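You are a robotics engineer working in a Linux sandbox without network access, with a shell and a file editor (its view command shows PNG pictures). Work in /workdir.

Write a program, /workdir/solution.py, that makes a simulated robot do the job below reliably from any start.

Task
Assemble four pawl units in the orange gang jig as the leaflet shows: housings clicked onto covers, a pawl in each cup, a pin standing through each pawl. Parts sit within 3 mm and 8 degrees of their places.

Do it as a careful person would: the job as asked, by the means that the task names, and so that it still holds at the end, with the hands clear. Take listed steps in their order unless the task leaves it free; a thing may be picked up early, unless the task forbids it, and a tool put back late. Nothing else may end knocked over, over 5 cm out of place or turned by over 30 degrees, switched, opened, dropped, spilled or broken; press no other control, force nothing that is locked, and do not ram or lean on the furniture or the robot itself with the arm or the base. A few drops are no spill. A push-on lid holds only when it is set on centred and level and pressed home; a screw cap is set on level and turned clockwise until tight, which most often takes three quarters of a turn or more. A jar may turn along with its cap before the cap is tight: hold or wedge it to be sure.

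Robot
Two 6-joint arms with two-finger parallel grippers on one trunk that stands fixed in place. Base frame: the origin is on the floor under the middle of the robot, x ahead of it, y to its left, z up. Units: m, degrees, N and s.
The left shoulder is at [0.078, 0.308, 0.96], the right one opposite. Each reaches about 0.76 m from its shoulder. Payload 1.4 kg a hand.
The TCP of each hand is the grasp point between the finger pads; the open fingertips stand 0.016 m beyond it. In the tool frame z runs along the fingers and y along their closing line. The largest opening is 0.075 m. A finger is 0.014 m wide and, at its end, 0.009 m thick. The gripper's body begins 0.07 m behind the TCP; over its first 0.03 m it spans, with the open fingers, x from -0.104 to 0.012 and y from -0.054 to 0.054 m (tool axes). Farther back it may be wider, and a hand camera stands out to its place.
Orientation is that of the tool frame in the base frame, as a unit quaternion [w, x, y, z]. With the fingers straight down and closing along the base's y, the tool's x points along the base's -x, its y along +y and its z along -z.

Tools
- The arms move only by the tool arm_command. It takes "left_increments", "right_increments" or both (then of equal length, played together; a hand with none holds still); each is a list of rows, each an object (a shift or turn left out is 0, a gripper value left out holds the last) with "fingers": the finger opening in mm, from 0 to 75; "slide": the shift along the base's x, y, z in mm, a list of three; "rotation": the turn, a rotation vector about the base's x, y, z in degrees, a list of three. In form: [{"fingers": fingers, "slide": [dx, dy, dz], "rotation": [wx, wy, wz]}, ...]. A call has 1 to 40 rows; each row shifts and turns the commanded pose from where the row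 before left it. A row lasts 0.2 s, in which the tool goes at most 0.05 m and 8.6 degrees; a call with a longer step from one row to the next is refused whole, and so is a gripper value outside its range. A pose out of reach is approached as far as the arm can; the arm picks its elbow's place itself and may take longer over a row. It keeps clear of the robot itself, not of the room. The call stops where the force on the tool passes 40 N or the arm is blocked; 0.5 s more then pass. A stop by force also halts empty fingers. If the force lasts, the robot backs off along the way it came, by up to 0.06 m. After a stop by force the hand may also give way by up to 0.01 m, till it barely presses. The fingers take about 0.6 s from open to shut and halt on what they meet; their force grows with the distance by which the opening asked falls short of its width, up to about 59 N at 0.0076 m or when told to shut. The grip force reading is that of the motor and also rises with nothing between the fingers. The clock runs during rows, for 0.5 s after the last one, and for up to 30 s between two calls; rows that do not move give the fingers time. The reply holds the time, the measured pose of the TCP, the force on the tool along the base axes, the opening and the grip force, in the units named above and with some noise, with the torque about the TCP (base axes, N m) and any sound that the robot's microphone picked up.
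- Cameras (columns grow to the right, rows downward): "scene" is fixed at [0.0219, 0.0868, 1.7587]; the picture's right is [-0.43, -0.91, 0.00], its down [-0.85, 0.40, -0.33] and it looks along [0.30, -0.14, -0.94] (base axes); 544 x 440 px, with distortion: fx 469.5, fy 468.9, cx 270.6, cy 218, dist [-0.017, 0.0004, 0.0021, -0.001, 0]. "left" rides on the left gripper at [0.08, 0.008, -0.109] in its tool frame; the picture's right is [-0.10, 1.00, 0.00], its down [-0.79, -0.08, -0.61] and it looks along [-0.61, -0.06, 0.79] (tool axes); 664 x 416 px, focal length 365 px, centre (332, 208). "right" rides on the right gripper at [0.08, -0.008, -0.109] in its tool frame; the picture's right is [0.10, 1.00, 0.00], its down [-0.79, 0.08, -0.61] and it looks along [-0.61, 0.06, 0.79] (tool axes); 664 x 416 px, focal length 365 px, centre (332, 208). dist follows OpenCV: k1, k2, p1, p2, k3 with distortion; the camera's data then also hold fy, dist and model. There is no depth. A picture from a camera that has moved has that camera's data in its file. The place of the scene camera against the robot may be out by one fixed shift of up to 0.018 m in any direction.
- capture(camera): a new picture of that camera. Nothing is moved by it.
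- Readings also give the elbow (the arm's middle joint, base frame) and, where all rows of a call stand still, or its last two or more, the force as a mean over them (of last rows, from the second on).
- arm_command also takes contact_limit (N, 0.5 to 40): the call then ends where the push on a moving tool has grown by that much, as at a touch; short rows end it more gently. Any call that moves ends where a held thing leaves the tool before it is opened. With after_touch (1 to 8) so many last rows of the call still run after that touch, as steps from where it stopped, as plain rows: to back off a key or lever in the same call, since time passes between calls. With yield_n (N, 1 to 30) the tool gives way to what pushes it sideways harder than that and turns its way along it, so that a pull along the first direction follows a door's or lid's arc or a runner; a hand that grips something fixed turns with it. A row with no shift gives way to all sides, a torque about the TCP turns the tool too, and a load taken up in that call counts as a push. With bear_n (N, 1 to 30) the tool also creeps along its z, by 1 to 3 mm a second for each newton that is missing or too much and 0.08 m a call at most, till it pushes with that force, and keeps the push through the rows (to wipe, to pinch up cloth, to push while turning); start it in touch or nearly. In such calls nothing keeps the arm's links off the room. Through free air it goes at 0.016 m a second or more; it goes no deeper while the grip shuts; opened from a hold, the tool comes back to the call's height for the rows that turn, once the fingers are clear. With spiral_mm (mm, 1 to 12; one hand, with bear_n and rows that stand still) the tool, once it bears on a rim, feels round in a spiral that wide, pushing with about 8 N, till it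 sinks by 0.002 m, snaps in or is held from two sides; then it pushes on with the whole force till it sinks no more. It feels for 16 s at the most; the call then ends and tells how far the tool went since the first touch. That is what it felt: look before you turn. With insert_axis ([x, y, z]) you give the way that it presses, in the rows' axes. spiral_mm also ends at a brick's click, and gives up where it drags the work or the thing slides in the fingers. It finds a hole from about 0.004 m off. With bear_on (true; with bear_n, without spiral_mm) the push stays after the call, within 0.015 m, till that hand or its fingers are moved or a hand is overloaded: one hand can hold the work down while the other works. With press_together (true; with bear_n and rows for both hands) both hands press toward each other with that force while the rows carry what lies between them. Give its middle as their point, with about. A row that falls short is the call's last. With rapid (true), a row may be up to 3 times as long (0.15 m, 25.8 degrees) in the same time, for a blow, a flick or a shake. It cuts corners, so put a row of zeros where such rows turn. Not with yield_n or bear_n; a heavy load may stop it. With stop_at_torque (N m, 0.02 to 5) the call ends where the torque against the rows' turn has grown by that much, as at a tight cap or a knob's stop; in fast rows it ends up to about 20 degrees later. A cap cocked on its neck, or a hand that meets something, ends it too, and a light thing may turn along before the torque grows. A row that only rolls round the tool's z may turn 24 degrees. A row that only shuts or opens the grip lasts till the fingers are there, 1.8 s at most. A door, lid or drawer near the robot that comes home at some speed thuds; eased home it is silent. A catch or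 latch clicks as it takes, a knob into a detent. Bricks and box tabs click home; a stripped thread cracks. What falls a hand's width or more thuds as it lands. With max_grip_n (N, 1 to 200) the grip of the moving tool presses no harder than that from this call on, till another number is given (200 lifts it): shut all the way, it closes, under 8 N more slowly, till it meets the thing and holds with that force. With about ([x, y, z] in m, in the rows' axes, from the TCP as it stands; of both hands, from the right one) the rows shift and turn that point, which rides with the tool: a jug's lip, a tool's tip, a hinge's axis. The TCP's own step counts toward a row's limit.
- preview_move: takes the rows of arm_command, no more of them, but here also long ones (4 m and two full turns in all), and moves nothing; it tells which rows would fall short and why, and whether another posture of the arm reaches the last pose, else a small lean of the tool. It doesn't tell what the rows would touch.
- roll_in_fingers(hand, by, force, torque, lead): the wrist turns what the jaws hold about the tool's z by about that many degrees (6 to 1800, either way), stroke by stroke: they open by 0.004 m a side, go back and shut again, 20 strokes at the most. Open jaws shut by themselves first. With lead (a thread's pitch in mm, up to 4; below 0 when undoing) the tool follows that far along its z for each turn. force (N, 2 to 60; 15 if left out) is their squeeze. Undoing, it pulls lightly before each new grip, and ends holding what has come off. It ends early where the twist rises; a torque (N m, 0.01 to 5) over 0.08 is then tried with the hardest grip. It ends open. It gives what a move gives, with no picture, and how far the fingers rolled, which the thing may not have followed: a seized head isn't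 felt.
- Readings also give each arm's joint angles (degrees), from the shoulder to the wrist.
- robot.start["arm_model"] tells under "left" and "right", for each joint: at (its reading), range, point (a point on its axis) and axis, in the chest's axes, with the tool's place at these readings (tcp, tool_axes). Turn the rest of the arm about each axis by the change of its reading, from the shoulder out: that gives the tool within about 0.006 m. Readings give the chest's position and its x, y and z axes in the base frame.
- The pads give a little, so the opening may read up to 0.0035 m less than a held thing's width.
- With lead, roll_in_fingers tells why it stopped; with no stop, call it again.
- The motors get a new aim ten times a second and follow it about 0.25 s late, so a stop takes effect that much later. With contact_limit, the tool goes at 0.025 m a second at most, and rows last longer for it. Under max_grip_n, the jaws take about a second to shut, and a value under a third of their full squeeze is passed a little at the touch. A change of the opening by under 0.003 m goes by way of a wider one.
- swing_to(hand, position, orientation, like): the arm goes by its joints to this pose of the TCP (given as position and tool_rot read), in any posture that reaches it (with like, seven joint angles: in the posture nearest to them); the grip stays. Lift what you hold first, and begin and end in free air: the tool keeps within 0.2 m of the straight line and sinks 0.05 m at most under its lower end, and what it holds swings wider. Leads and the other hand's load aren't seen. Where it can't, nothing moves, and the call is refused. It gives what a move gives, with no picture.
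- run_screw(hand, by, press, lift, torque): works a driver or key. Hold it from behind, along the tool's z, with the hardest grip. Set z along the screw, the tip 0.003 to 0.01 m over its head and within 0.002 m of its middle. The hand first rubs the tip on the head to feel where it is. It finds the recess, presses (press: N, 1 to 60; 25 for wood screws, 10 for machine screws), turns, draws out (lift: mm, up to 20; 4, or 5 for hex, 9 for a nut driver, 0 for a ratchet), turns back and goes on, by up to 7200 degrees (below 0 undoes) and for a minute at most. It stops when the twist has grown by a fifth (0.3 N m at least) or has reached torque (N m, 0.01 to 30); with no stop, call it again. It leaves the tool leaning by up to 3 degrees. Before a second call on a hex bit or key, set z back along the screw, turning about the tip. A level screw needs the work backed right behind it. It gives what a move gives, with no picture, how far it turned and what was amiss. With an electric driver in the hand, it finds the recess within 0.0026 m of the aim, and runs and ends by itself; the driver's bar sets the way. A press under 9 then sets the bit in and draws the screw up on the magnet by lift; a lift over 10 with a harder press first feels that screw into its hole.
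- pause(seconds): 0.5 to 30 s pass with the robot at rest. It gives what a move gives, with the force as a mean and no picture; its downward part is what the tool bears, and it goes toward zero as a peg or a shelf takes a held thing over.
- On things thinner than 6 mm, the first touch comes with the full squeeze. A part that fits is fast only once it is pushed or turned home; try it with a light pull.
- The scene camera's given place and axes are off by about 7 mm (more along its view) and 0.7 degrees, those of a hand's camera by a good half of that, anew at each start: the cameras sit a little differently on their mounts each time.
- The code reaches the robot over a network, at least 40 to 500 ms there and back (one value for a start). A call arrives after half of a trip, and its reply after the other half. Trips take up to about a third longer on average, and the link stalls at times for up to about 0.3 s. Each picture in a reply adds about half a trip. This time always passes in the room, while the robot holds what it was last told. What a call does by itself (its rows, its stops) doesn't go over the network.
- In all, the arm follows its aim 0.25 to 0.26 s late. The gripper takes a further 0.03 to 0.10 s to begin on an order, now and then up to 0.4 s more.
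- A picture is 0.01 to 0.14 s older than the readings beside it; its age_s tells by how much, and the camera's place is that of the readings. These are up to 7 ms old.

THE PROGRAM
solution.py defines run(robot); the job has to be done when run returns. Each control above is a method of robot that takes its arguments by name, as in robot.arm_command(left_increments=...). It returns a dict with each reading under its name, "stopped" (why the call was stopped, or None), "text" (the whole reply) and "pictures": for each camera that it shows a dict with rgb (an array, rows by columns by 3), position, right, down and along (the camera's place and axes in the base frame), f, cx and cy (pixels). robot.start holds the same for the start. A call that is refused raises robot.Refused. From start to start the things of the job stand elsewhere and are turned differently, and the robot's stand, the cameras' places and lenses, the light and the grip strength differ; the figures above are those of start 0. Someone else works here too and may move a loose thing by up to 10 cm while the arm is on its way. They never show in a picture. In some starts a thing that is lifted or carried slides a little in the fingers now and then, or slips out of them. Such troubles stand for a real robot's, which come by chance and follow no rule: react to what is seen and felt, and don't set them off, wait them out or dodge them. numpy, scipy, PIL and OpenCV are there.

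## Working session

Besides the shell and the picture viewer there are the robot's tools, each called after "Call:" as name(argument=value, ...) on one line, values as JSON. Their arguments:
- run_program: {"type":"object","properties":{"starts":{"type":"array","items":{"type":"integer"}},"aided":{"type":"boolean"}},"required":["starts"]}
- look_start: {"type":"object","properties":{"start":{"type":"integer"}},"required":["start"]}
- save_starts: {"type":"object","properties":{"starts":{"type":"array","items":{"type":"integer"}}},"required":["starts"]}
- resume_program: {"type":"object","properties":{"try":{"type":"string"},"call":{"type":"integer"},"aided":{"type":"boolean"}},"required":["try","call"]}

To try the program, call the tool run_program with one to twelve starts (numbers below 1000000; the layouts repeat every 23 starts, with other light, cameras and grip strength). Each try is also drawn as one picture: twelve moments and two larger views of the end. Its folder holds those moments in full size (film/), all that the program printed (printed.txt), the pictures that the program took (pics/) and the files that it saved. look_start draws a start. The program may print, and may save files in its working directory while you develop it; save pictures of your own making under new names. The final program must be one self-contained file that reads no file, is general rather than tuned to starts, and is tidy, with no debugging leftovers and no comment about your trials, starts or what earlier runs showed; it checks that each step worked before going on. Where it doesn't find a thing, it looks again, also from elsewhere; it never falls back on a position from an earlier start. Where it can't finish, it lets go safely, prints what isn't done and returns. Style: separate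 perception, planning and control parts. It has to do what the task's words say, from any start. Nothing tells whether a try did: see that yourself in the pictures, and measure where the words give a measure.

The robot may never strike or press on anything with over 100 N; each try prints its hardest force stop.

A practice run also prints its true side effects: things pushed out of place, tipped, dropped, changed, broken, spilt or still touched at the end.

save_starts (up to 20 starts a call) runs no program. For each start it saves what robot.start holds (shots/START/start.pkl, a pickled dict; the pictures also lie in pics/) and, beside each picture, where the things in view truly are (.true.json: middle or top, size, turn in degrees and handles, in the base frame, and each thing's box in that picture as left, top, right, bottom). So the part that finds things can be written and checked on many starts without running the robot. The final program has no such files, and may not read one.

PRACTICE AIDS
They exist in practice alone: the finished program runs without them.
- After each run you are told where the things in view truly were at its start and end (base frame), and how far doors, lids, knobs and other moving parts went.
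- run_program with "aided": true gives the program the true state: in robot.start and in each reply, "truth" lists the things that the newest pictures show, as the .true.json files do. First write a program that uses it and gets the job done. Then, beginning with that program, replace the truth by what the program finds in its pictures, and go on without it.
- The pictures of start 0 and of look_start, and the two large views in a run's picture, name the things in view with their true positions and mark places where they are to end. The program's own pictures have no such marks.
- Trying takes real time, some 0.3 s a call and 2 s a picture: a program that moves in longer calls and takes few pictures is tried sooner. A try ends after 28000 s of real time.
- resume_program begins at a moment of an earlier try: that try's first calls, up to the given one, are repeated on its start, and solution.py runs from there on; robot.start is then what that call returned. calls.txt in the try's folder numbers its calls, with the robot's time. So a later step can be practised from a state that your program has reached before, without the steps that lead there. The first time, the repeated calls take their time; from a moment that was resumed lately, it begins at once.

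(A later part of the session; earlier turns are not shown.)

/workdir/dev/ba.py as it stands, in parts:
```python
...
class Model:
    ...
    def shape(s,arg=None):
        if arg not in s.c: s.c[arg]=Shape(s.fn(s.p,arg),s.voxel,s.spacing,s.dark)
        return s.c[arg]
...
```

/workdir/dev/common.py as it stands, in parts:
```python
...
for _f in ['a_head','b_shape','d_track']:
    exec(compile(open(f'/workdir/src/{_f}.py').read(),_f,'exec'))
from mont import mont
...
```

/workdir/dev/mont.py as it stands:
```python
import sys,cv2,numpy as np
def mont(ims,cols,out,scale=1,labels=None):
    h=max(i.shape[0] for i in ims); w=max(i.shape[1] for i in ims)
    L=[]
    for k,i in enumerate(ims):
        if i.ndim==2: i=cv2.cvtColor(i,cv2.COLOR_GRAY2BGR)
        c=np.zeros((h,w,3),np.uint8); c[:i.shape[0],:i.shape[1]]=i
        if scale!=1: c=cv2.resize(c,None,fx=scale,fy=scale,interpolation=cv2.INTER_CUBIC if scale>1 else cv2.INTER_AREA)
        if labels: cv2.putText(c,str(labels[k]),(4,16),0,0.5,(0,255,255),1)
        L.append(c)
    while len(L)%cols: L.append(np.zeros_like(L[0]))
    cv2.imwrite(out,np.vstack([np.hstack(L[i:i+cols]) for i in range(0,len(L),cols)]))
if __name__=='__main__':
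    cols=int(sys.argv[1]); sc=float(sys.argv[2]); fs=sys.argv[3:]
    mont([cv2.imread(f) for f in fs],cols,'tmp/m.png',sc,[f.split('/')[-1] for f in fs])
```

Call:
run_program(starts=[0,5,11])

```text
start 0: the program ran to its end; ended at 117 s after 63 calls; force stops 0; side effects: none; picture: runs/007_start0/film.png
truly, at the start (base frame, m): small cover middle [0.42, -0.37, 0.75], turned -161.0 degrees; hub pawl middle [0.533, 0.246, 0.753], turned -87.0 degrees; small cover middle [0.339, -0.24, 0.75], turned 128.0 degrees; hub pawl middle [0.546, 0.21, 0.761], turned -50.0 degrees; small cover middle [0.448, -0.225, 0.75], turned 179.0 degrees; hub pawl middle [0.545, 0.145, 0.753], turned 13.0 degrees; small cover middle [0.539, -0.098, 0.75], turned 11.0 degrees; hub pawl middle [0.527, 0.117, 0.755], turned -167.0 degrees; small housing middle [0.314, 0.172, 0.757], turned 9.0 degrees; small housing middle [0.309, 0.324, 0.757], turned 79.0 degrees; small housing middle [0.448, 0.142, 0.757], turned 19.0 degrees; small housing middle [0.412, 0.278, 0.757], turned -90.0 degrees
truly, at the end (base frame, m): small cover middle [0.42, -0.37, 0.75], turned -161.0 degrees; small cover middle [0.339, -0.24, 0.75], turned 128.0 degrees; small cover middle [0.448, -0.225, 0.75], turned 179.0 degrees; hub pawl middle [0.545, 0.145, 0.753], turned 13.0 degrees; small cover middle [0.539, -0.098, 0.75], turned 11.0 degrees; hub pawl middle [0.527, 0.117, 0.755], turned -167.0 degrees; small housing middle [0.314, 0.172, 0.757], turned 9.0 degrees; small housing middle [0.309, 0.324, 0.757], turned 79.0 degrees; small housing middle [0.448, 0.142, 0.757], turned 19.0 degrees; small housing middle [0.412, 0.278, 0.757], turned -90.0 degrees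; leaflet middle [0.738, -0.064, 0.873], turned -99.0 degrees
left cmd [0.36 0.3  0.93] err mm [-2.3  0.9  1.4] rot [ 0.11 -0.11  0.  ] F [-2.1, 0.0, -0.1] t 1.7 None
left cmd [0.36 0.08 0.85] err mm [-2.6  0.9  3. ] rot [-0.34  0.    0.  ] F [-1.2, 1.0, 0.0] t 3.9 None
up [-0.    -0.077 -0.116  0.193 -0.    -0.   ]
   descent drift [[0.0, 0.7, 0.4], [0.7, 0.1, 0.4]]
   descent drift [[1.3, -0.3, 0.3], [1.4, -0.7, 0.7]]
slow mean [ 0.35 -0.74  2.67  0.19  0.46 -0.01  0.04  0.35  0.31] sd [0.35 0.43 0.71 0.08 0.22 0.2  0.23 0.11 0.14]
   descent drift [[-1.4, 1.0, -0.8], [0.8, 0.9, 1.1]]
   descent drift [[-0.8, 1.8, -2.4], [-1.7, 2.4, -2.3]]
fast mean [ 0.82 -1.74  3.87  0.26  0.36  0.44  0.36  0.28  0.26] sd [0.75 0.73 0.86 0.17 0.05 0.19 0.19 0.13 0.12]
   descent drift [[1.4, -0.5, 3.4], [1.4, 0.3, 4.9]]
   descent drift [[0.0, -1.1, 2.8], [-0.1, -0.7, 3.7]]
dither mean [-0.19  0.04 -1.16  0.04 -0.29  0.16  0.13  0.08  0.06] sd [0.28 0.42 0.97 0.07 0.21 0.23 0.22 0.05 0.07]
left cmd [0.5  0.   0.85] err mm [1.2 0.7 4.3] rot [-0.04 -0.33  0.33] F [4.5, -3.4, 0.3] t 61.6 None
up [ 0.    -0.049 -0.142  0.191 -0.     0.   ]
   descent drift [[0.3, 0.2, 0.0], [0.1, 0.4, 0.0]]
   descent drift [[-1.2, 0.6, -0.6], [-0.7, 0.7, -1.1]]
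slow mean [-0.05 -1.43  4.44  0.2   0.5  -0.    0.04  0.31  0.32] sd [0.4  0.76 1.17 0.12 0.25 0.34 0.25 0.23 0.05]
   descent drift [[1.6, 0.6, 3.1], [0.7, 1.2, 2.1]]
   descent drift [[-0.7, 0.7, -2.5], [-0.7, 1.4, -2.2]]
fast mean [-0.29 -3.19  3.83  0.4   0.25  0.3   0.09  0.38  0.25] sd [1.06 0.85 1.95 0.11 0.32 0.41 0.21 0.05 0.1 ]
   descent drift [[1.0, -1.0, 4.4], [1.0, -2.1, 5.7]]
   descent drift [[-0.5, -1.2, 2.7], [0.9, -1.4, 4.8]]
dither mean [-0.29  0.79 -0.91 -0.01 -0.19  0.21  0.33  0.15  0.02] sd [0.58 0.38 1.52 0.02 0.13 0.16 0.21 0.09 0.05]
117.2

start 5: the program ran to its end; ended at 113 s after 63 calls; force stops 0; side effects: none; picture: runs/007_start5/film.png
truly, at the start (base frame, m): small cover middle [0.583, -0.052, 0.75], turned 90.0 degrees; hub pawl middle [0.583, 0.296, 0.753], turned -96.0 degrees; small cover middle [0.39, -0.268, 0.75], turned -158.0 degrees; hub pawl middle [0.596, 0.26, 0.761], turned -50.0 degrees; pivot pin middle [0.595, -0.178, 0.76], turned -90.0 degrees; small cover middle [0.507, -0.257, 0.75], turned 125.0 degrees; hub pawl middle [0.582, 0.212, 0.753], turned -31.0 degrees; small cover middle [0.385, -0.136, 0.75], turned 122.0 degrees; hub pawl middle [0.583, 0.171, 0.756], turned 34.0 degrees; small housing middle [0.371, 0.241, 0.757], turned -12.0 degrees; small housing middle [0.403, 0.436, 0.757], turned -41.0 degrees; small housing middle [0.501, 0.241, 0.757], turned -5.0 degrees; small housing middle [0.584, 0.414, 0.757], turned -163.0 degrees
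truly, at the end (base frame, m): small cover middle [0.583, -0.052, 0.75], turned 90.0 degrees; hub pawl middle [0.583, 0.296, 0.753], turned -96.0 degrees; small cover middle [0.39, -0.268, 0.75], turned -158.0 degrees; hub pawl middle [0.596, 0.26, 0.761], turned -50.0 degrees; small cover middle [0.507, -0.257, 0.75], turned 125.0 degrees; hub pawl middle [0.582, 0.212, 0.753], turned -31.0 degrees; small cover middle [0.385, -0.136, 0.75], turned 122.0 degrees; hub pawl middle [0.583, 0.171, 0.756], turned 34.0 degrees; pivot pin middle [0.595, -0.266, 0.76], turned -90.0 degrees; small housing middle [0.371, 0.241, 0.757], turned -12.0 degrees; small housing middle [0.403, 0.436, 0.757], turned -41.0 degrees; small housing middle [0.501, 0.241, 0.757], turned -5.0 degrees; small housing middle [0.584, 0.414, 0.757], turned -163.0 degrees; leaflet middle [0.789, -0.044, 0.873], turned -79.0 degrees
left cmd [0.36 0.3  0.93] err mm [-3.8  1.   0.7] rot [ 0.   -0.11 -0.23] F [-2.1, -0.4, -1.2] t 1.9 None
left cmd [0.36 0.08 0.85] err mm [-2.4 -1.5  1.9] rot [-0.46  0.   -0.11] F [-2.9, 1.0, -1.0] t 4.0 None
up [-0.    -0.077 -0.116  0.193  0.    -0.   ]
   descent drift [[-0.3, 0.7, -0.8], [-0.1, 1.4, -1.0]]
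   descent drift [[0.9, 0.2, 1.0], [0.7, 0.2, 1.6]]
slow mean [ 0.55 -1.82  3.15  0.26  0.38  0.23  0.15  0.23  0.37] sd [0.32 0.36 0.64 0.08 0.12 0.22 0.22 0.1  0.08]
   descent drift [[0.0, 0.8, -0.1], [-0.1, 0.7, 1.0]]
   descent drift [[0.2, 1.0, 0.6], [0.1, 1.2, 1.0]]
fast mean [ 1.27 -2.22  3.38  0.18  0.28  0.44  0.18  0.03  0.14] sd [0.82 0.35 0.27 0.13 0.11 0.12 0.09 0.08 0.1 ]
   descent drift [[1.2, -1.2, 2.0], [0.9, -1.0, 2.8]]
   descent drift [[2.3, -0.4, 2.0], [0.4, 0.4, 1.7]]
dither mean [-0.46 -0.46  0.38  0.08  0.03  0.04  0.1  -0.02  0.08] sd [0.67 0.33 0.9  0.04 0.15 0.19 0.15 0.08 0.07]
left cmd [0.5  0.   0.85] err mm [-1.4  0.1  0.6] rot [0.26 0.1  0.63] F [-2.3, 3.2, 0.5] t 59.5 None
up [-0.    -0.049 -0.142  0.191 -0.    -0.   ]
   descent drift [[0.7, 0.9, 0.4], [1.4, 1.3, 0.6]]
   descent drift [[0.6, -0.5, 2.2], [1.1, -1.1, 1.6]]
slow mean [-0.32 -1.71  3.26  0.25  0.31  0.11  0.1   0.37  0.39] sd [0.42 0.74 0.94 0.08 0.2  0.35 0.2  0.11 0.11]
   descent drift [[-0.5, 0.7, 0.1], [-0.5, 1.7, 0.4]]
   descent drift [[-0.9, 0.7, -0.6], [-0.9, 0.9, -0.2]]
fast mean [-0.59 -3.21  4.55  0.39  0.33  0.34  0.23  0.33  0.33] sd [0.86 0.98 1.26 0.09 0.11 0.31 0.21 0.08 0.06]
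   descent drift [[0.9, -0.9, 4.1], [0.6, -0.1, 3.7]]
   descent drift [[-0.6, -0.2, 1.5], [-0.4, -0.0, 2.5]]
dither mean [ 0.19 -0.43  0.58  0.04 -0.19  0.5   0.41  0.08  0.1 ] sd [0.57 0.53 2.04 0.04 0.32 0.36 0.2  0.05 0.09]
113.2

start 11: the program ran to its end; ended at 111 s after 63 calls; force stops 0; side effects: none; picture: runs/007_start11/film.png
truly, at the start (base frame, m): small cover middle [0.386, -0.346, 0.75], turned -46.0 degrees; hub pawl middle [0.495, 0.354, 0.761], turned -90.0 degrees; pivot pin middle [0.495, -0.084, 0.76], turned -90.0 degrees; small cover middle [0.337, -0.211, 0.75], turned -147.0 degrees; hub pawl middle [0.488, 0.324, 0.756], turned 118.0 degrees; pivot pin middle [0.495, -0.128, 0.76], turned -90.0 degrees; small cover middle [0.494, -0.012, 0.75], turned -112.0 degrees; hub pawl middle [0.497, 0.268, 0.761], turned -10.0 degrees; pivot pin middle [0.495, -0.172, 0.76], turned -90.0 degrees; small cover middle [0.386, -0.092, 0.75], turned 16.0 degrees; hub pawl middle [0.497, 0.225, 0.761], turned 30.0 degrees; pivot pin middle [0.495, -0.216, 0.76], turned -90.0 degrees; small housing middle [0.272, 0.23, 0.757], turned -3.0 degrees; small housing middle [0.381, 0.422, 0.757], turned 152.0 degrees; small housing middle [0.419, 0.229, 0.757], turned 90.0 degrees; small housing middle [0.612, 0.436, 0.757], turned 67.0 degrees
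truly, at the end (base frame, m): small cover middle [0.386, -0.346, 0.75], turned -46.0 degrees; hub pawl middle [0.495, 0.354, 0.761], turned -90.0 degrees; pivot pin middle [0.495, -0.084, 0.76], turned -90.0 degrees; small cover middle [0.337, -0.211, 0.75], turned -147.0 degrees; hub pawl middle [0.488, 0.324, 0.756], turned 118.0 degrees; pivot pin middle [0.495, -0.128, 0.76], turned -90.0 degrees; small cover middle [0.494, -0.012, 0.75], turned -112.0 degrees; hub pawl middle [0.497, 0.268, 0.761], turned -10.0 degrees; pivot pin middle [0.495, -0.172, 0.76], turned -90.0 degrees; small cover middle [0.386, -0.092, 0.75], turned 16.0 degrees; hub pawl middle [0.497, 0.225, 0.761], turned 30.0 degrees; pivot pin middle [0.495, -0.216, 0.76], turned -90.0 degrees; small housing middle [0.272, 0.23, 0.757], turned -3.0 degrees; small housing middle [0.381, 0.422, 0.757], turned 152.0 degrees; small housing middle [0.419, 0.229, 0.757], turned 90.0 degrees; small housing middle [0.612, 0.436, 0.757], turned 67.0 degrees
left cmd [0.36 0.3  0.93] err mm [-1.2  3.2  1.3] rot [0.46 0.11 0.46] F [1.3, -0.6, 0.8] t 1.8 None
left cmd [0.36 0.08 0.85] err mm [-1.8  1.9  0.2] rot [0.   0.11 0.11] F [-1.8, 1.3, 0.3] t 3.9 None
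up [ 0.    -0.077 -0.116  0.193 -0.     0.   ]
   descent drift [[0.2, -0.3, -0.3], [0.4, 0.1, 0.8]]
   descent drift [[0.0, 0.8, -0.1], [0.1, 0.5, -0.4]]
slow mean [ 0.25 -1.    3.14  0.15  0.53 -0.02  0.04  0.16  0.32] sd [0.3  0.62 0.61 0.08 0.11 0.16 0.11 0.07 0.15]
   descent drift [[-1.4, 0.6, -0.7], [-0.8, 0.4, -0.9]]
   descent drift [[-0.4, 0.8, -1.0], [-0.4, 1.0, -1.2]]
fast mean [ 0.5  -1.39  3.32  0.15  0.6  -0.07 -0.09  0.1   0.34] sd [0.44 0.38 0.96 0.05 0.19 0.19 0.16 0.07 0.09]
   descent drift [[0.7, -0.2, 2.1], [1.1, -0.8, 3.1]]
   descent drift [[1.1, -0.7, 3.3], [0.8, -0.4, 3.7]]
dither mean [-0.47 -0.28  0.28  0.12  0.09 -0.07 -0.    0.11  0.08] sd [0.49 0.39 0.86 0.03 0.16 0.18 0.14 0.11 0.1 ]
left cmd [0.5  0.   0.85] err mm [-1.8  4.4  2.2] rot [0.13 0.14 0.71] F [-7.7, 6.0, -0.1] t 58.1 None
up [ 0.    -0.048 -0.143  0.191 -0.     0.   ]
   descent drift [[0.2, 1.0, -0.9], [0.0, 1.5, -1.1]]
   descent drift [[-0.6, 0.5, -0.6], [-0.2, -0.0, 0.8]]
slow mean [ 0.15 -1.6   4.57  0.21  0.47  0.07  0.06  0.36  0.4 ] sd [0.29 0.53 1.12 0.09 0.11 0.1  0.09 0.15 0.13]
   descent drift [[0.3, 1.1, -0.4], [0.7, 0.7, 0.6]]
   descent drift [[-0.7, 2.1, -1.0], [0.1, 1.7, -0.6]]
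fast mean [-0.94 -2.03  5.43  0.3   0.67 -0.08  0.12  0.29  0.3 ] sd [0.63 0.63 1.13 0.09 0.18 0.4  0.26 0.12 0.08]
   descent drift [[0.8, -1.0, 2.9], [0.4, -0.2, 3.0]]
   descent drift [[-0.6, -0.1, 1.8], [-0.2, -0.4, 2.0]]
dither mean [ 0.12  0.27  0.71 -0.02 -0.06  0.3   0.34  0.02 -0.02] sd [0.58 0.59 1.39 0.05 0.07 0.3  0.18 0.1  0.12]
110.9
```

```bash
cd /workdir && cat tmp/t10.py; python tmp/t10.py | cut -c1-220; python tmp/t9.py | head -12
```

```text
exec(open('dev/common.py').read()); exec(open('dev/ba.py').read()); exec(open('dev/models.py').read())
from kin import Kin
L=pickle.load(open('dev/data2.pkl','rb')); st=pickle.load(open('shots/11/start.pkl','rb')); k=Kin(st,'left')
h=mk('hand',HAND,inv(mount(L[0])),spread(4,0.4),True); fit_hand(mkview(L[0]),h)
J=mk('jig',JIG,flat_pose(345,60,740),spread(0,0)); E=None; q0=None
for i in [0,6]+list(range(7,33))+[39,40,41,42]:
    l=L[i]; v=mkview(l); v.bodies=[J,h]; sc=scene_of(v); C=v.pose.copy()
    if E is None: r=fit(v,[J],sc,(40,40,30,30,20,20,14,10,7,5,3,2,2))
    else: v.pose=C@E; v.cov=spread(3,1); r=fit(v,[J],sc,(8,5,3,2,2))
    E=inv(C)@v.pose
    q=np.radians(np.array(l['read']['left_joint angles'])[k.idx]); p,R,Jq,Pt,A=k.fk(q); B=adjoint(inv(C))@np.vstack([np.cross(Pt*1000,A).T,A.T])
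    if q0 is None: q0=q; E0=E; C0=C; V0=v.pose
    print(i,l['tag'],'motor',np.linalg.solve(B,to_twist(inv(C0)@C))/DEG,'link-motor',np.linalg.solve(B,to_twist(E@inv(E0)))/DEG,'tip',apply(v.pose@h.pose,[0,0,16]),round(r[0][0],2))
0 finger motor [-0.  0. -0.  0.  0.  0.] link-motor [ 0. -0.  0. -0. -0.  0.] tip [336.5   71.35 811.31] 0.84
6 finger motor [ 0.03  0.09 -0.08 -0.17  0.4   0.05] link-motor [ 0.03 -0.03  0.08 -0.01  0.07 -0.01] tip [337.73  71.88 810.72] 0.85
7 step x motor [-0.03  0.1  -0.1  -0.14  0.4   0.04] link-motor [ 0.09 -0.04  0.1  -0.05  0.08 -0.  ] tip [337.73  71.86 810.68] 0.86
8 step x motor [-0.02  0.14 -0.17 -0.14  0.4   0.04] link-motor [ 0.08 -0.01  0.08 -0.08  0.09  0.01] tip [338.23  71.5  810.6 ] 0.85
9 step x motor [-0.18  0.43 -0.59 -0.16  0.4  -0.03] link-motor [ 0.23  0.05 -0.03 -0.05  0.07  0.04] tip [340.23  70.16 810.34] 0.84
10 step x motor [-0.18  0.55 -0.76 -0.15  0.4  -0.03] link-motor [ 0.23  0.03  0.01 -0.08  0.09  0.05] tip [340.76  69.8  810.16] 0.85
11 step x motor [-0.2   0.86 -1.18 -0.01  0.4  -0.03] link-motor [ 0.2   0.01  0.04 -0.1   0.09  0.01] tip [341.98  69.31 809.81] 0.84
12 step x motor [-0.38  1.01 -1.37  0.1   0.4  -0.2 ] link-motor [ 0.22 -0.    0.04 -0.09  0.07  0.04] tip [342.79  70.01 809.68] 0.84
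13 step x motor [-0.36  0.99 -1.35  0.08  0.41 -0.18] link-motor [ 0.19  0.01  0.04 -0.09  0.06  0.02] tip [342.82  70.03 809.65] 0.84
14 step x motor [-0.26  1.01 -1.38  0.09  0.4  -0.18] link-motor [ 0.1  -0.    0.04 -0.07  0.07  0.01] tip [342.82  70.03 809.71] 0.83
15 step x motor [-0.27  1.   -1.2   0.06  0.4  -0.17] link-motor [ 0.1   0.01  0.03 -0.01  0.06  0.01] tip [341.88  70.69 809.15] 0.84
16 step x motor [-0.17  1.01 -0.82  0.06  0.39 -0.12] link-motor [ 0.02 -0.02  0.08 -0.03  0.07 -0.  ] tip [339.65  72.18 807.82] 0.85
17 step x motor [-0.17  1.   -0.8   0.05  0.39 -0.12] link-motor [ 0.    0.    0.03  0.02  0.05 -0.03] tip [339.63  72.2  807.87] 0.84
18 step x motor [-0.08  0.61 -0.29  0.03  0.4   0.  ] link-motor [-0.07  0.04  0.03  0.    0.05 -0.04] tip [337.8   73.32 808.25] 0.84
19 step x motor [ 0.03  0.52 -0.02 -0.16  0.4   0.11] link-motor [-0.09  0.02  0.04 -0.    0.06 -0.06] tip [336.94  73.26 807.82] 0.85
20 step x motor [ 0.1   0.46  0.14 -0.28  0.39  0.16] link-motor [-0.07  0.    0.1  -0.03  0.08 -0.04] tip [336.14  73.18 807.41] 0.85
21 step y motor [ 0.04  0.24  0.39 -0.29  0.39  0.14] link-motor [-0.    0.02  0.04 -0.02  0.08 -0.01] tip [335.59  73.54 807.99] 0.85
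22 step y motor [ 0.02  0.17  0.61 -0.44  0.39  0.14] link-motor [ 0.02  0.01  0.07 -0.04  0.07 -0.03] tip [335.07  73.91 807.58] 0.85
23 step y motor [-0.09  0.04  0.63 -0.5   0.4   0.1 ] link-motor [ 0.13  0.02  0.06 -0.06  0.08  0.03] tip [335.5   73.6  808.11] 0.85
24 step y motor [-0.14 -0.1   0.93 -0.56  0.4   0.1 ] link-motor [ 0.16  0.08 -0.01 -0.03  0.05  0.01] tip [334.6   74.29 807.82] 0.84
25 step y motor [-0.19 -0.21  1.06 -0.62  0.41  0.01] link-motor [ 0.2   0.04 -0.03  0.02  0.05  0.02] tip [334.44  74.55 808.3 ] 0.85
26 step y motor [-0.19 -0.2   1.05 -0.6   0.41  0.  ] link-motor [ 0.2   0.02 -0.01 -0.    0.05  0.02] tip [334.46  74.57 808.31] 0.85
27 step y motor [-0.13 -0.19  1.06 -0.63  0.4   0.01] link-motor [ 0.14  0.02 -0.03  0.03  0.05  0.01] tip [334.48  74.57 808.32] 0.85
28 step y motor [-0.04 -0.2   1.02 -0.59  0.41  0.03] link-motor [ 0.06  0.03 -0.01 -0.03  0.07  0.01] tip [334.62  74.43 808.38] 0.85
29 step y motor [-0.01 -0.17  0.74 -0.52  0.4   0.03] link-motor [ 0.03 -0.    0.09 -0.12  0.08  0.01] tip [335.64  73.72 808.97] 0.85
30 step y motor [ 0.03 -0.1   0.41 -0.58  0.38  0.06] link-motor [-0.   -0.05  0.1  -0.08  0.11  0.03] tip [337.41  72.41 809.94] 0.84
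31 step y motor [ 0.11  0.15  0.02 -0.51  0.38  0.14] link-motor [-0.04 -0.08  0.17 -0.13  0.11  0.01] tip [338.34  71.25 809.79] 0.84
32 step y motor [ 0.2   0.16  0.   -0.52  0.38  0.23] link-motor [-0.04 -0.09  0.17 -0.12  0.12  0.  ] tip [338.07  70.81 809.81] 0.84
39 pretouch motor [ 0.96  6.88 -5.   -2.53  0.1  -0.88] link-motor [ 0.05  0.    0.12 -0.01  0.09 -0.15] tip [351.04  54.12 783.02] 0.83
40 touch motor [ 0.94 10.66 -4.39 -6.67 -0.1  -0.67] link-motor [ 0.01 -0.02  0.11 -0.    0.1  -0.16] tip [350.37  54.34 754.59] 0.76
41 touch motor [ 0.95 10.85 -4.47 -7.04 -0.11 -0.65] link-motor [-0.05 -0.11  0.12  0.2   0.1  -0.18] tip [350.96  54.3  753.99] 0.75
42 touch motor [ 0.96 10.33 -4.2  -6.13 -0.12 -0.69] link-motor [-0.07 -0.02  0.17 -0.16  0.09 -0.14] tip [349.16  55.62 756.28] 0.76
off rms [0.82 0.83 0.59 0.1  0.14 0.14] jig [ 12.16 -10.94  -1.63]
  off [-0.22  0.72  0.35  1.81  1.25  0.76] mount [-7.39 -6.34 -2.6 ] [-0.15 -0.18  0.03] sag [0. 0. 0. 0. 0. 0.] scale [0. 0. 0. 0. 0. 0.]
  off [-0.03 -0.09  1.32  0.24  0.08 -0.57] mount [ 1.45 -3.02  2.61] [0.12 0.1  0.01] sag [0. 0. 0. 0. 0. 0.] scale [0. 0. 0. 0. 0. 0.]
off+sag rms [0.81 0.78 0.52 0.09 0.12 0.14] jig [ 12.74 -10.57  -2.31]
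  off [-0.14  0.63 -0.02  1.87  1.25  0.81] mount [-7.39 -6.5  -2.37] [-0.15 -0.18  0.02] sag [ 0.   -0.    0.06  0.29 -0.01  0.02] scale [0. 0. 0. 0. 0. 0.]
  off [-0.03 -1.01 -0.13  0.32  0.1  -0.55] mount [ 1.43 -3.26  2.88] [0.12 0.1  0.01] sag [ 0.    0.08  0.3   0.21 -0.07  0.01] scale [0. 0. 0. 0. 0. 0.]
0 joint res [ 0.04 -0.03  0.06 -0.03  0.03  0.12] tau [ 0.   11.26  5.21  0.16  0.02 -0.  ]
1 joint res [ 0.18 -0.09  0.25 -0.19  0.02  0.15] tau [ 0.   11.3   5.19  0.14  0.01  0.  ]
2 joint res [ 0.18 -0.1   0.18 -0.08  0.03  0.13] tau [ 0.   11.59  5.22  0.16 -0.01  0.  ]
3 joint res [ 0.15 -0.    0.02 -0.03  0.03  0.18] tau [ 0.   11.68  5.21  0.16 -0.02  0.  ]
4 joint res [-0.09  0.04 -0.05  0.07 -0.05  0.08] tau [ 0.   11.74  5.24  0.17 -0.03  0.  ]
5 joint res [ 0.16  0.14 -0.45  0.42  0.11 -0.18] tau [ 0.    9.47  5.32  0.59  0.2  -0.  ]
```

```bash
cd /workdir && mkdir -p old && cp src/* old/ && sed -i "s#/workdir/src/{_f}.py#/workdir/old/{_f}.py#" dev/common.py && cat dev/par_housing.json dev/par_cover.json && rm src/d_track.py
cat > src/a_head.py <<'E'
"""Assemble four pawl units in the orange gang jig.

The file has five parts: geometry, models, perception, planning and control.
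Lengths are in millimetres. Poses are 4x4 matrices in the world frame, which is the robot's base
frame lifted to the table top. A twist is (shift, rotation vector) in the axes of its pose.
"""
import collections
import copy
import functools
import itertools

import cv2
import numpy as np
from scipy import ndimage
from scipy.spatial.transform import Rotation

DEG = np.pi / 180
AHEAD, LEFT, UP = np.eye(3)


# ============================================================================
# Geometry
# ============================================================================

def skew(v):
    return np.array([[0, -v[2], v[1]], [v[2], 0, -v[0]], [-v[1], v[0], 0]], float)


def unit(vectors):
    vectors = np.asarray(vectors, float)
    return vectors / np.maximum(np.linalg.norm(vectors, axis=-1, keepdims=True), 1e-12)


def turn(axis, angles):
    """Rotation matrices about a unit axis, for one angle in radians or for many."""
    k, angles = skew(axis), np.asarray(angles, float)[..., None, None]
    return np.eye(3) + np.sin(angles) * k + (1 - np.cos(angles)) * (k @ k)


def rot(vector):
    return turn(unit(vector), np.linalg.norm(vector))


def rotvec(frame):
    return Rotation.from_matrix(frame[..., :3, :3]).as_rotvec()


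def angle_about(axis, u, v):
    """The turn about a unit axis that takes direction u to direction v."""
    return np.arctan2(np.cross(u, v) @ axis, np.sum(u * v, -1) - (u @ axis) * (v @ axis))


def pose(position=(0, 0, 0), rotation=np.eye(3)):
    result = np.zeros(np.broadcast_shapes(np.shape(position)[:-1], np.shape(rotation)[:-2]) + (4, 4))
    result[..., :3, :3], result[..., :3, 3], result[..., 3, 3] = rotation, position, 1
    return result


def flat_pose(x, y, z, yaw=0.0):
    return pose((x, y, z), turn(UP, yaw * DEG))


def raised(frame, height):
    return pose(np.multiply.outer(height, UP)) @ frame


def inv(frame):
    back = np.swapaxes(frame[..., :3, :3], -1, -2)
    return pose(-(back @ frame[..., :3, 3:])[..., 0], back)


def apply(frame, points):
    """Carries points through one pose, or through each of many."""
    moved = np.asarray(points, float) @ np.swapaxes(frame[..., :3, :3], -1, -2)
    return moved + (frame[:3, 3] if frame.ndim == 2 else frame[..., None, :3, 3])


def from_twist(twist):
    return pose(twist[:3], rot(twist[3:]))


def to_twist(frame):
    return np.r_[frame[:3, 3], rotvec(frame)]


def adjoint(frame):
    """Carries a twist from the axes of `frame` into its parent's axes."""
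    r = frame[:3, :3]
    return np.block([[r, skew(frame[:3, 3]) @ r], [np.zeros((3, 3)), r]])


def apart(first, second):
    """Distance in millimetres and angle in degrees between two poses."""
    twist = to_twist(inv(first) @ second)
    return np.linalg.norm(twist[:3]), np.linalg.norm(twist[3:]) / DEG


def yaw_of(frame):
    return np.arctan2(frame[1, 0] - frame[0, 1], frame[0, 0] + frame[1, 1]) / DEG


def tilt_of(frame):
    return np.arccos(np.clip(frame[..., 2, 2], -1, 1)) / DEG


def spread(shift, angle):
    """Covariance of a twist from standard deviations in millimetres and degrees."""
    return np.diag(np.r_[np.broadcast_to(shift, 3), np.broadcast_to(angle, 3) * DEG] ** 2)


def grid(*axes):
    """All combinations of the given values, one to a row."""
    return np.array(list(itertools.product(*axes)), float)


E
cat > src/b_shape.py <<'E'
# ============================================================================
# Models
# ============================================================================

def arc(x, y, radius, first, last, count):
    angles = np.linspace(first, last, count) * DEG
    return np.c_[x + radius * np.cos(angles), y + radius * np.sin(angles)]


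def circle(x, y, radius, sides=24):
    return arc(x, y, radius, 0, 360, sides + 1)[:-1]


def box(x0, x1, y0, y1):
    return np.array([[x0, y0], [x1, y0], [x1, y1], [x0, y1]], float)


class Solid:
    """A counter-clockwise outline lofted from z0 to z1; a bore removes material instead.

    `rim` names the picture cue that marks its top edge, `side` the cue of its silhouette;
    `marked` limits both to so many of the outline's first sides.
    """

    def __init__(self, outline, z0, z1, top=None, rim=None, side=None, bore=False, marked=None):
        top = outline if top is None else top
        self.low = np.c_[outline, np.full(len(outline), z0)]
        self.high = np.c_[top, np.broadcast_to(z1, len(top))]
        self.rim, self.side, self.bore, self.marked = rim, side, bore, marked

    def edges(self):
        """Yields (from, to, normal of one face, normal of the other, cue, is a rim)."""
        low, high = self.low, self.high
        low_next, high_next = np.roll(low, -1, 0), np.roll(high, -1, 0)
        faces = unit(np.cross(low_next + high_next - low - high, high + high_next - low - low_next))
        if self.bore:
            faces = -faces
        for i, face in enumerate(faces[:self.marked]):
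            if self.rim or self.side:
                yield high[i], high_next[i], face, UP, self.rim or self.side, bool(self.rim)
            if self.side:
                yield low[i], low_next[i], face, -UP, self.side, False
                yield low[i], high[i], face, faces[i - 1], self.side, False

    def skin(self, spacing):
        """Points on the solid's side faces."""
        points = []
        for share in np.linspace(0, 1, int(np.ptp(np.r_[self.low, self.high][:, 2]) / spacing) + 2):
            ring = self.low + share * (self.high - self.low)
            for start, end in zip(ring, np.roll(ring, -1, 0)):
                count = int(np.linalg.norm(end - start) / spacing) + 1
                points.append(np.linspace(start, end, count, endpoint=False))
        return np.vstack(points)


def thinned(points, spacing):
    return points[np.unique(np.round(points / spacing), axis=0, return_index=True)[1]]


class Shape:
    """A rigid model: a distance field for sight lines and clearance, and edges to find it by."""

    def __init__(self, solids, voxel, spacing, dark=False):
        self.solids, self.voxel, self.spacing, self.dark = solids, voxel, spacing, dark
        self.corners = np.vstack([ring for s in solids if not s.bore for ring in (s.low, s.high)])
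        self.low = self.corners.min(0) - 2 * voxel
        self.high = self.corners.max(0) + 2 * voxel
        self.middle = (self.low + self.high) / 2
        self.radius = np.linalg.norm(self.corners - self.middle, axis=1).max()
        self.skin = thinned(np.vstack([s.skin(2 * spacing) for s in solids if not s.bore]), 2 * spacing)
        self.field = ndimage.distance_transform_edt(self._voxels() == 0, voxel).astype(np.float32)
        self._sample_edges()

    def _voxels(self):
        voxels = np.zeros(np.ceil((self.high - self.low) / self.voxel).astype(int)[::-1] + 1, np.uint8)
        for solid in self.solids:
            z0, z1 = solid.low[0, 2], solid.high[:, 2].min()
            for k, layer in enumerate(voxels):
                share = (self.low[2] + k * self.voxel - z0) / (z1 - z0)
                if -1e-6 <= share <= 1 + solid.bore * self.voxel / (z1 - z0):
                    outline = (solid.low + share * (solid.high - solid.low) - self.low)[:, :2]
                    cells = np.round(outline / self.voxel * 16).astype(np.int32)
                    cv2.fillPoly(layer, [cells], int(not solid.bore), shift=4)
        return voxels

    def _sample_edges(self):
        rows, cues = [], []
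        for solid in self.solids:
            for start, end, first, second, cue, rim in solid.edges():
                length = np.linalg.norm(end - start)
                count = max(1, round(length / self.spacing))
                for share in (np.arange(count) + 0.5) / count:
                    rows.append(np.r_[start + share * (end - start), unit(end - start),
                                      first, second, rim, length / count])
                    cues.append(cue)
        table = np.array(rows).reshape(-1, 14)
        beside = table[:, :3] + 1.6 * self.voxel * (table[:, 6:9] * (1, 1, 0) - 0.5 * UP)
        open_air = (table[:, 12] == 0) | (self.distance(beside) > 0)
        table, self.cues = table[open_air], np.array(cues)[open_air]
        self.points, self.tangents, self.first, self.second = np.split(table[:, :12], 4, axis=1)
        self.rim, self.length = table[:, 12] > 0, table[:, 13]

    def distance(self, points):
        """Distance of points from the shape, to about half a voxel; zero inside it."""
        cells = (points - self.low) / self.voxel
        near = np.clip(cells, 0, np.array(self.field.shape[::-1]) - 1)
        x, y, z = np.moveaxis((near + 0.5).astype(int), -1, 0)
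        return np.hypot(self.field[z, y, x], np.linalg.norm(cells - near, axis=-1) * self.voxel)

    def bounds(self):
        return self.low, self.high

    def blocks(self, eye, directions, far):
        """Whether rays from `eye` meet the shape before the distances `far`."""
        with np.errstate(divide="ignore", invalid="ignore"):
            a, b = ((corner - eye) / directions for corner in self.bounds())
        reach = np.maximum(np.minimum(a, b).max(1), 0)
        leave = np.minimum(np.maximum(a, b).min(1), far)
        hit = np.zeros(len(directions), bool)
        rays = np.nonzero(leave > reach)[0]
        while len(rays):
            steps = reach[rays] + np.arange(6)[:, None] * self.voxel
            free = self.distance(eye + np.minimum(steps, leave[rays])[..., None] * directions[rays])
            hit[rays] = (free == 0).any(0)
            reach[rays] = steps[-1] + np.maximum(free[-1] - self.voxel, self.voxel)
            rays = rays[~hit[rays] & (reach[rays] < leave[rays])]
        return hit


class Jaws(Shape):
    """The hand in its tool frame. It is modelled at one opening and stretched to any other."""

    GAP = 6.0
    stretch = 0.0

    def opened(self, width):
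        jaws = copy.copy(self)
        jaws.stretch = (width - self.GAP) / 2
        jaws.points = self.points + np.sign(self.points) * LEFT * jaws.stretch
        return jaws

    def distance(self, points):
        side = points[..., 1:2]
        return super().distance(points - np.sign(side) * np.minimum(np.abs(side), self.stretch) * LEFT)

    def bounds(self):
        return self.low - self.stretch * LEFT, self.high + self.stretch * LEFT


E
cat > src/c_models.py <<'E'
# The jig and the parts share their axes when assembled: x runs to the far, wavy edge, and the
# origin of a cover or housing lies on its post's axis, level with its lowest point.
PLATE = 12.0
STATIONS = ((52, -50), (52, 50), (-52, -50), (-52, 50))
SLOTS = (-66, -22, 22, 66)
CUP = (-25.45, 16.97)
BODY_RADIUS = 29.03
LUGS = ((39.9, 32.0), (34.7, 32.0), (30.5, -32.0), (11.87, -32.0), (-23.4, -21.88))
WAVE = np.c_[[33.3, 35.8, 37.5, 38.9, 39.9, 40.6, 40.6, 40.3, 40.3, 40.9, 41.7, 43.1, 44.3, 44.0],
             [-29, -25.5, -21.4, -16.3, -10.2, -3.1, 4.1, 10.2, 16.3, 19.4, 21.9, 24.4, 27, 29]]
PAWL_FLANK = np.array([(8.9, 1.5), (7.5, 2.4), (4.2, 4.2), (1.6, 5.7), (-1.8, 5.9), (-4.3, 7.55),
                       (-5.73, 7.5), (-5.0, 3.4), (-5.7, 1.75)])
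PIN_LENGTH = 25.0

# Sections of a finger: z, back, front, and the inner and outer face beyond half the opening.
FINGER = ((-60, -80, 6.45, 5.1, 25), (-52.9, -72.1, 6.45, 5.1, 25),
          (-10.2, -27.9, 5.9, 0.54, 7.54), (16, -6.3, 6, 0, 2.7))


def finger_solids(sections, opening):
    for sign in (1, -1):
        rings = [box(back, front, *sorted(sign * (opening / 2 + np.array(faces))))
                 for _, back, front, *faces in sections]
        for k in range(len(rings) - 1):
            yield Solid(rings[k], sections[k][0], sections[k + 1][0], rings[k + 1],
                        side="dark" if k else None)


def hand_shape():
    palm = Solid(box(-104, 12, -29, 29), -75, -57)
    return Jaws([*finger_solids(FINGER, Jaws.GAP), palm], 0.8, 1.5, dark=True)


def jig_shape():
    solids = [Solid(box(-101.85, 101.85, -99.9, 99.9), 0, PLATE - 0.7, rim="orange")]
    upright = functools.partial(Solid, z0=PLATE - 0.7, side="on orange")
    solids += [upright(circle(x, y, 3.8, 16), z1=PLATE + 0.8) for x, y in grid((-94, 94), (-92, 92))]
    for x, y in STATIONS:
        solids += [
            upright(circle(x, y, 12.8), z1=PLATE + 14),
            upright(box(x + 13.3, x + 20.75, y - 11.7, y + 11.7), z1=PLATE + 13.4),
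            upright(circle(x - 27.67, y + 18.44, 3.08, 12), z1=PLATE + 19.7, rim="white"),
            Solid(circle(x, y, 8.58), PLATE + 14, PLATE + 29.6, side="any"),
            Solid(circle(x, y, 8.58), PLATE + 29.6, PLATE + 34.8, circle(x, y, 5.3), rim="white")]
        for guide in ((x + 21.17, y + 32.2), (x + 21.17, y - 32.2)):
            solids += [
                upright(circle(*guide, 2.41, 12), z1=PLATE + 22.4),
                Solid(circle(*guide, 2.41, 12), PLATE + 22.4, PLATE + 27.9, circle(*guide, 0.5, 12),
                      side="any")]
    return Shape(solids, 0.9, 1.5)


def bolted_strip(rim):
    bolts = [Solid(circle(14, y, 4, 16), rim, 8.7, side="dark") for y in (-82, 82)]
    return [Solid(box(-19.87, 19.87, -87.93, 87.93), 0, rim, rim="blue"), *bolts]


def strip_shape():
    solids = bolted_strip(7.2) + [Solid(box(-19.3, 19.3, -87.3, 87.3), 7, 8)]
    for y in SLOTS:
        solids += [Solid(circle(0, y, 4.5, 16), 8, 16, side="any"), Solid(circle(0, y, 1.2, 8), 16, 20)]
    return Shape(solids, 0.5, 1.5)


def rack_shape():
    solids = bolted_strip(7.6) + [Solid(box(-8, 8, -80, 80), 7.6, 17.1, rim="any")]
    solids += [Solid(circle(0, y, 2.25, 12), 8, 17.1, rim="blue", bore=True) for y in SLOTS]
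    return Shape(solids, 0.5, 1.5)


def leaflet_shape():
    """The stand, with the origin in the middle of its front foot."""
    return Shape([Solid(box(0, 193, -210, 210), 0, 267, box(92, 101, -210, 210))], 5, 15)


def lug_solids(places, z0, z1, around=(0, 0)):
    for x, y in places:
        outward = unit((0, y) if x > 0 else np.subtract((x, y), around))
        heading = np.arctan2(outward[1], outward[0]) / DEG
        end = arc(x, y, 2.3, heading - 90, heading + 90, 7)
        yield Solid(np.vstack([end[0] - 3.2 * outward, end, end[-1] - 3.2 * outward]), z0, z1, rim="white")
        yield Solid(circle(x, y, 0.86, 6), z0, z1, rim="white", bore=True)


def shell_solids(z0, z1, lip_z0, lip_heights):
    """The plate that cover and housing share, and its wavy edge."""
    heights = np.interp(WAVE[:, 1], np.linspace(-29, 29, 5), lip_heights)
    yield Solid(np.vstack([arc(0, 0, BODY_RADIUS - 1, 90, 270, 25), WAVE * (1, 0.965) - (1.5, 0)]), z0, z1)
    yield Solid(np.vstack([WAVE, WAVE[::-1] - (2, 0)]), lip_z0, np.r_[heights, heights[::-1]],
                rim="white", marked=len(WAVE) - 1)


def wall_outline(left_end, right_end):
    outer, inner = (np.vstack([[(left_end, r)], arc(0, 0, r, 90, 270, 25), [(right_end, -r)]])
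                    for r in (BODY_RADIUS, BODY_RADIUS - 1.5))
    return np.vstack([outer, inner[::-1]])


def cover_shape():
    return Shape([*shell_solids(11.5, 13.7, 13.5, (15.6, 16.7, 17.0, 16.6, 17.8)),
                  Solid(wall_outline(44, 33), 11.5, 18.4, rim="white", marked=26),
                  *lug_solids((*LUGS, (-20.07, 25.07)), 15.3, 18.3),
                  Solid(circle(0, 0, 9.65), 11, 13.7, rim="white", bore=True)], 0.5, 1.2)


def housing_shape():
    return Shape([*shell_solids(0, 7.5, 0, (8.9, 8.2, 8.0, 8.25, 7.4)),
                  Solid(wall_outline(25, 25), 0, 7.95, rim="white", marked=26),
                  *lug_solids(LUGS, 0, 2.95),
                  *lug_solids(((-21.84, 30.37), (-37.4, 23.88), (-36.75, 9.05)), 0, 14.35, CUP),
                  Solid(circle(0, 0, 11.22), 7, 34.35, rim="white"),
                  Solid(circle(*CUP, 12.25), 0, 15.3, rim="white"),
                  Solid(circle(0, 0, 9.77), 0, 34.35, rim="white", bore=True),
                  Solid(circle(*CUP, 10.81), 8.4, 15.3, rim="white", bore=True),
                  Solid(circle(*CUP, 1.3, 8), 0, 8.4, rim="white", bore=True)], 0.5, 1.2)


def pawl_shape():
    """The pawl stands on its flat side, with the broad lobe along x."""
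    outline = np.vstack([[(9.57, 0)], PAWL_FLANK, [(-5.93, 0)], PAWL_FLANK[::-1] * (1, -1)])
    return Shape([Solid(outline, 0, 3.16, side="dark"),
                  Solid(circle(0, 0, 3.8, 20), 3.16, 9.52, side="dark")], 0.25, 0.7, dark=True)


def pin_shape():
    shank = circle(0, 0, 1.48, 12)
    return Shape([Solid(circle(0, 0, 0.6, 12), 0, 2.5, shank, side="any"),
                  Solid(shank, 2.5, PIN_LENGTH - 2, side="any"),
                  Solid(circle(0, 0, 2.46, 16), PIN_LENGTH - 2, PIN_LENGTH, side="white")], 0.25, 0.8)


@functools.cache
def shape_of(kind):
    return {"hand": hand_shape, "jig": jig_shape, "strip": strip_shape, "rack": rack_shape,
            "leaflet": leaflet_shape, "cover": cover_shape, "housing": housing_shape,
            "pawl": pawl_shape, "pin": pin_shape}[kind]()


class Chain:
    """The nominal kinematics of one arm: a slewing joint, three pitch joints, yaw and roll."""

    def __init__(self, start, side):
        model = start["arm_model"][side]
        used = np.linalg.norm(model["axis"], axis=1) > 0.5
        chest = pose(1000 * np.array(start["chest position"]), orthogonal(np.transpose(start["chest axes"])))
        self.home = np.array(model["at"])[used] * DEG
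        self.limits = np.array(model["range"])[used].T * DEG
        self.points = apply(chest, 1000 * np.array(model["point"])[used])
        self.axes = unit(np.array(model["axis"])[used] @ chest[:3, :3].T)
        self.tool = chest @ pose(1000 * np.array(model["tcp"]), orthogonal(np.transpose(model["tool_axes"])))
        self.wrist = self.points[4] + self.axes[4] * ((self.points[5] - self.points[4]) @ self.axes[4])

    def motions(self, joints):
        """How each link has moved from its home pose, for one posture or for many."""
        motion, result = np.eye(4), []
        for axis, point, angle in zip(self.axes, self.points, np.moveaxis(joints - self.home, -1, 0)):
            rotation = turn(axis, angle)
            motion = motion @ pose(point - rotation @ point, rotation)
            result.append(motion)
        return result

    def forward(self, joints):
        return self.motions(joints)[-1] @ self.tool

    def screws(self, joints):
        """A point on each joint's axis, and the axis."""
        motions = self.motions(joints)
        return (np.array([apply(m, point) for m, point in zip(motions, self.points)]),
                np.array([m[:3, :3] @ axis for m, axis in zip(motions, self.axes)]))

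    def inverse(self, tool):
        """The posture for one tool pose or for many; not a number where it is out of reach."""
        slew, pitch, _, _, yaw, roll = self.axes
        base, shoulder, elbow, hand = self.points[:4]
        motion = tool @ inv(self.tool)
        q1 = angle_about(slew, self.wrist - base, motion[..., :3, :3] @ self.wrist + motion[..., :3, 3] - base)
        back = turn(slew, -q1)
        motion = pose(base - back @ base, back) @ motion
        rotation = motion[..., :3, :3]
        pointing = rotation @ roll
        q5 = (np.arcsin(np.clip(pointing @ pitch, -1, 1)) - np.arcsin(roll @ pitch)) \
            * np.sign(np.cross(yaw, roll) @ pitch)
        total = angle_about(pitch, turn(yaw, q5) @ roll, pointing)
        rest = turn(yaw, -q5) @ turn(pitch, -total) @ rotation
        q6 = angle_about(roll, yaw, rest @ yaw)
        reach = rotation @ self.wrist + motion[..., :3, 3] - turn(pitch, total) @ (self.wrist - hand) - shoulder
        upper, fore = elbow - shoulder, hand - elbow
        cosine = (np.sum(reach ** 2, -1) - upper @ upper - fore @ fore) \
            / (2 * np.linalg.norm(upper) * np.linalg.norm(fore))
        q3 = np.arccos(np.where(np.abs(cosine) <= 1, cosine, np.nan)) - angle_about(pitch, upper, fore)
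        q2 = angle_about(pitch, upper + turn(pitch, q3) @ fore, reach)
        joints = self.home + np.stack([q1, q2, q3, total - q2 - q3, q5, q6], -1)
        return (joints + np.pi) % (2 * np.pi) - np.pi

    def posture(self, tool):
        """The posture for one tool pose, with the model's rounding errors worked out."""
        return self.inverse(tool @ inv(self.forward(self.inverse(tool))) @ tool)

    def slack(self, joints):
        """Degrees from the nearest joint limit or the stretched elbow; negative if unreachable."""
        gaps = np.minimum(joints - self.limits[0], self.limits[1] - joints) / DEG
        gaps[..., 2] = (gaps[..., 2] - 8) / 2
        return np.nan_to_num(gaps.min(-1), nan=-90)

    def loads(self, joints):
        """The torque that the links' weight puts on each joint, roughly, in newton metres."""
        points, axes = self.screws(joints)
        masses = ((1, (points[1] + points[2]) / 2, 1.2), (2, (points[2] + points[3]) / 2, 1.0),
                  (3, points[4], 0.45), (4, points[5], 0.4),
                  (5, apply(self.forward(joints), (-40, 0, -90)), 0.7))
        return sum((np.arange(6) <= link) * (np.cross(centre - points, -0.00981 * mass * UP) * axes).sum(1)
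                   for link, centre, mass in masses)


E
python - <<'E'
s=open('/workdir/src/a_head.py').read()
s=s.replace('''def angle_about(''','''def orthogonal(matrix):
    u, _, vt = np.linalg.svd(matrix)
    return u @ vt


def angle_about(''')
open('/workdir/src/a_head.py','w').write(s)
E
cat > tmp/v1.py <<'E'
import time,pickle
for f in('a_head','b_shape','c_models'): exec(open(f'/workdir/src/{f}.py').read())
for k in 'hand jig strip rack leaflet cover housing pawl pin'.split():
    t=time.time(); s=shape_of(k); print(k,len(s.points),len(s.skin),s.field.shape,round(time.time()-t,2))
st=pickle.load(open('shots/3/start.pkl','rb'))
for side in('left','right'):
    c=Chain(st,side); rng=np.random.default_rng(0); q=c.home+rng.normal(size=(2000,6))*0.4
    T=c.forward(q); t=time.time(); q2=c.inverse(T); print(time.time()-t,np.nanpercentile(np.abs(q2-q).max(1),[50,90,99])/DEG, np.abs(c.posture(T[0])-q[0]).max()/DEG,c.loads(c.home))
E
python tmp/v1.py
```

```text
{"r": 29.079, "zb": 7.942, "zl": 2.951, "zm": 14.363, "lr": 2.299, "lh": 0.878, "hr": 11.243, "hi": 9.79, "zh": 34.4, "cx": -25.488, "cy": 16.999, "cr": 12.265, "ci": 10.829, "zc": 15.335, "zf": 8.411, "ch": 1.311, "lfx": -21.867, "lfy": 30.417, "lgx": -37.462, "lgy": 23.918, "lhx": -36.805, "lhy": 9.065, "v0": 8.921, "v1": 8.206, "v2": 7.996, "v3": 8.26, "v4": 7.394, "lax": 40.082, "lay": 31.989, "lbx": 34.868, "lby": 31.989, "lcx": 30.624, "lcy": -32.088, "ldx": 11.925, "ldy": -32.083, "lex": -23.426, "ley": -21.948, "w0": 43.573, "w1": 44.768, "w2": 43.246, "w3": 41.908, "w4": 41.024, "w5": 40.402, "w6": 40.416, "w7": 40.773, "w8": 40.743, "w9": 40.077, "w10": 38.988, "w11": 37.686, "w12": 35.898, "w13": 33.501}{"r": 28.971, "t": 1.5, "e0": 42.8, "e1": 32.0, "z0": 10.0, "zf": 13.733, "zw": 18.387, "zl": 18.268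, "lr": 2.314, "lh": 0.845, "hi": 9.642, "lfx": -20.041, "lfy": 25.025, "v0": 15.634, "v1": 16.703, "v2": 16.981, "v3": 16.632, "v4": 17.781, "lax": 39.727, "lay": 31.943, "lbx": 34.505, "lby": 31.925, "lcx": 30.391, "lcy": -31.934, "ldx": 11.814, "ldy": -31.923, "lex": -23.372, "ley": -21.809, "w0": 44.27, "w1": 43.986, "w2": 42.993, "w3": 41.518, "w4": 40.712, "w5": 40.154, "w6": 40.158, "w7": 40.485, "w8": 40.47, "w9": 39.806, "w10": 38.735, "w11": 37.379, "w12": 35.635, "w13": 33.02}hand 974 2870 (119, 78, 150) 0.58
jig 6762 3680 (57, 227, 232) 1.55
strip 830 844 (45, 357, 85) 0.46
rack 666 1070 (40, 357, 85) 0.38
leaflet 0 333 (59, 89, 44) 0.06
cover 308 688 (19, 143, 152) 0.15
housing 511 1418 (74, 143, 173) 0.55
pawl 504 204 (44, 66, 67) 0.08
pin 460 81 (105, 25, 25) 0.06
0.00919032096862793 [0.00096383 0.00438063 0.0351444 ] 1.0294310504212077e-08 [ 0.00000000e+00  7.27008073e+00  5.22511655e+00  1.52489398e-01
  1.19698006e-02 -1.83131417e-04]
0.009932279586791992 [0.00528312 0.0150229  0.42121442] 2.436200691029689e-07 [ 0.00000000e+00  6.95376149e+00  5.21409509e+00  1.58366590e-01
  2.24858553e-02 -1.67067784e-04]
```

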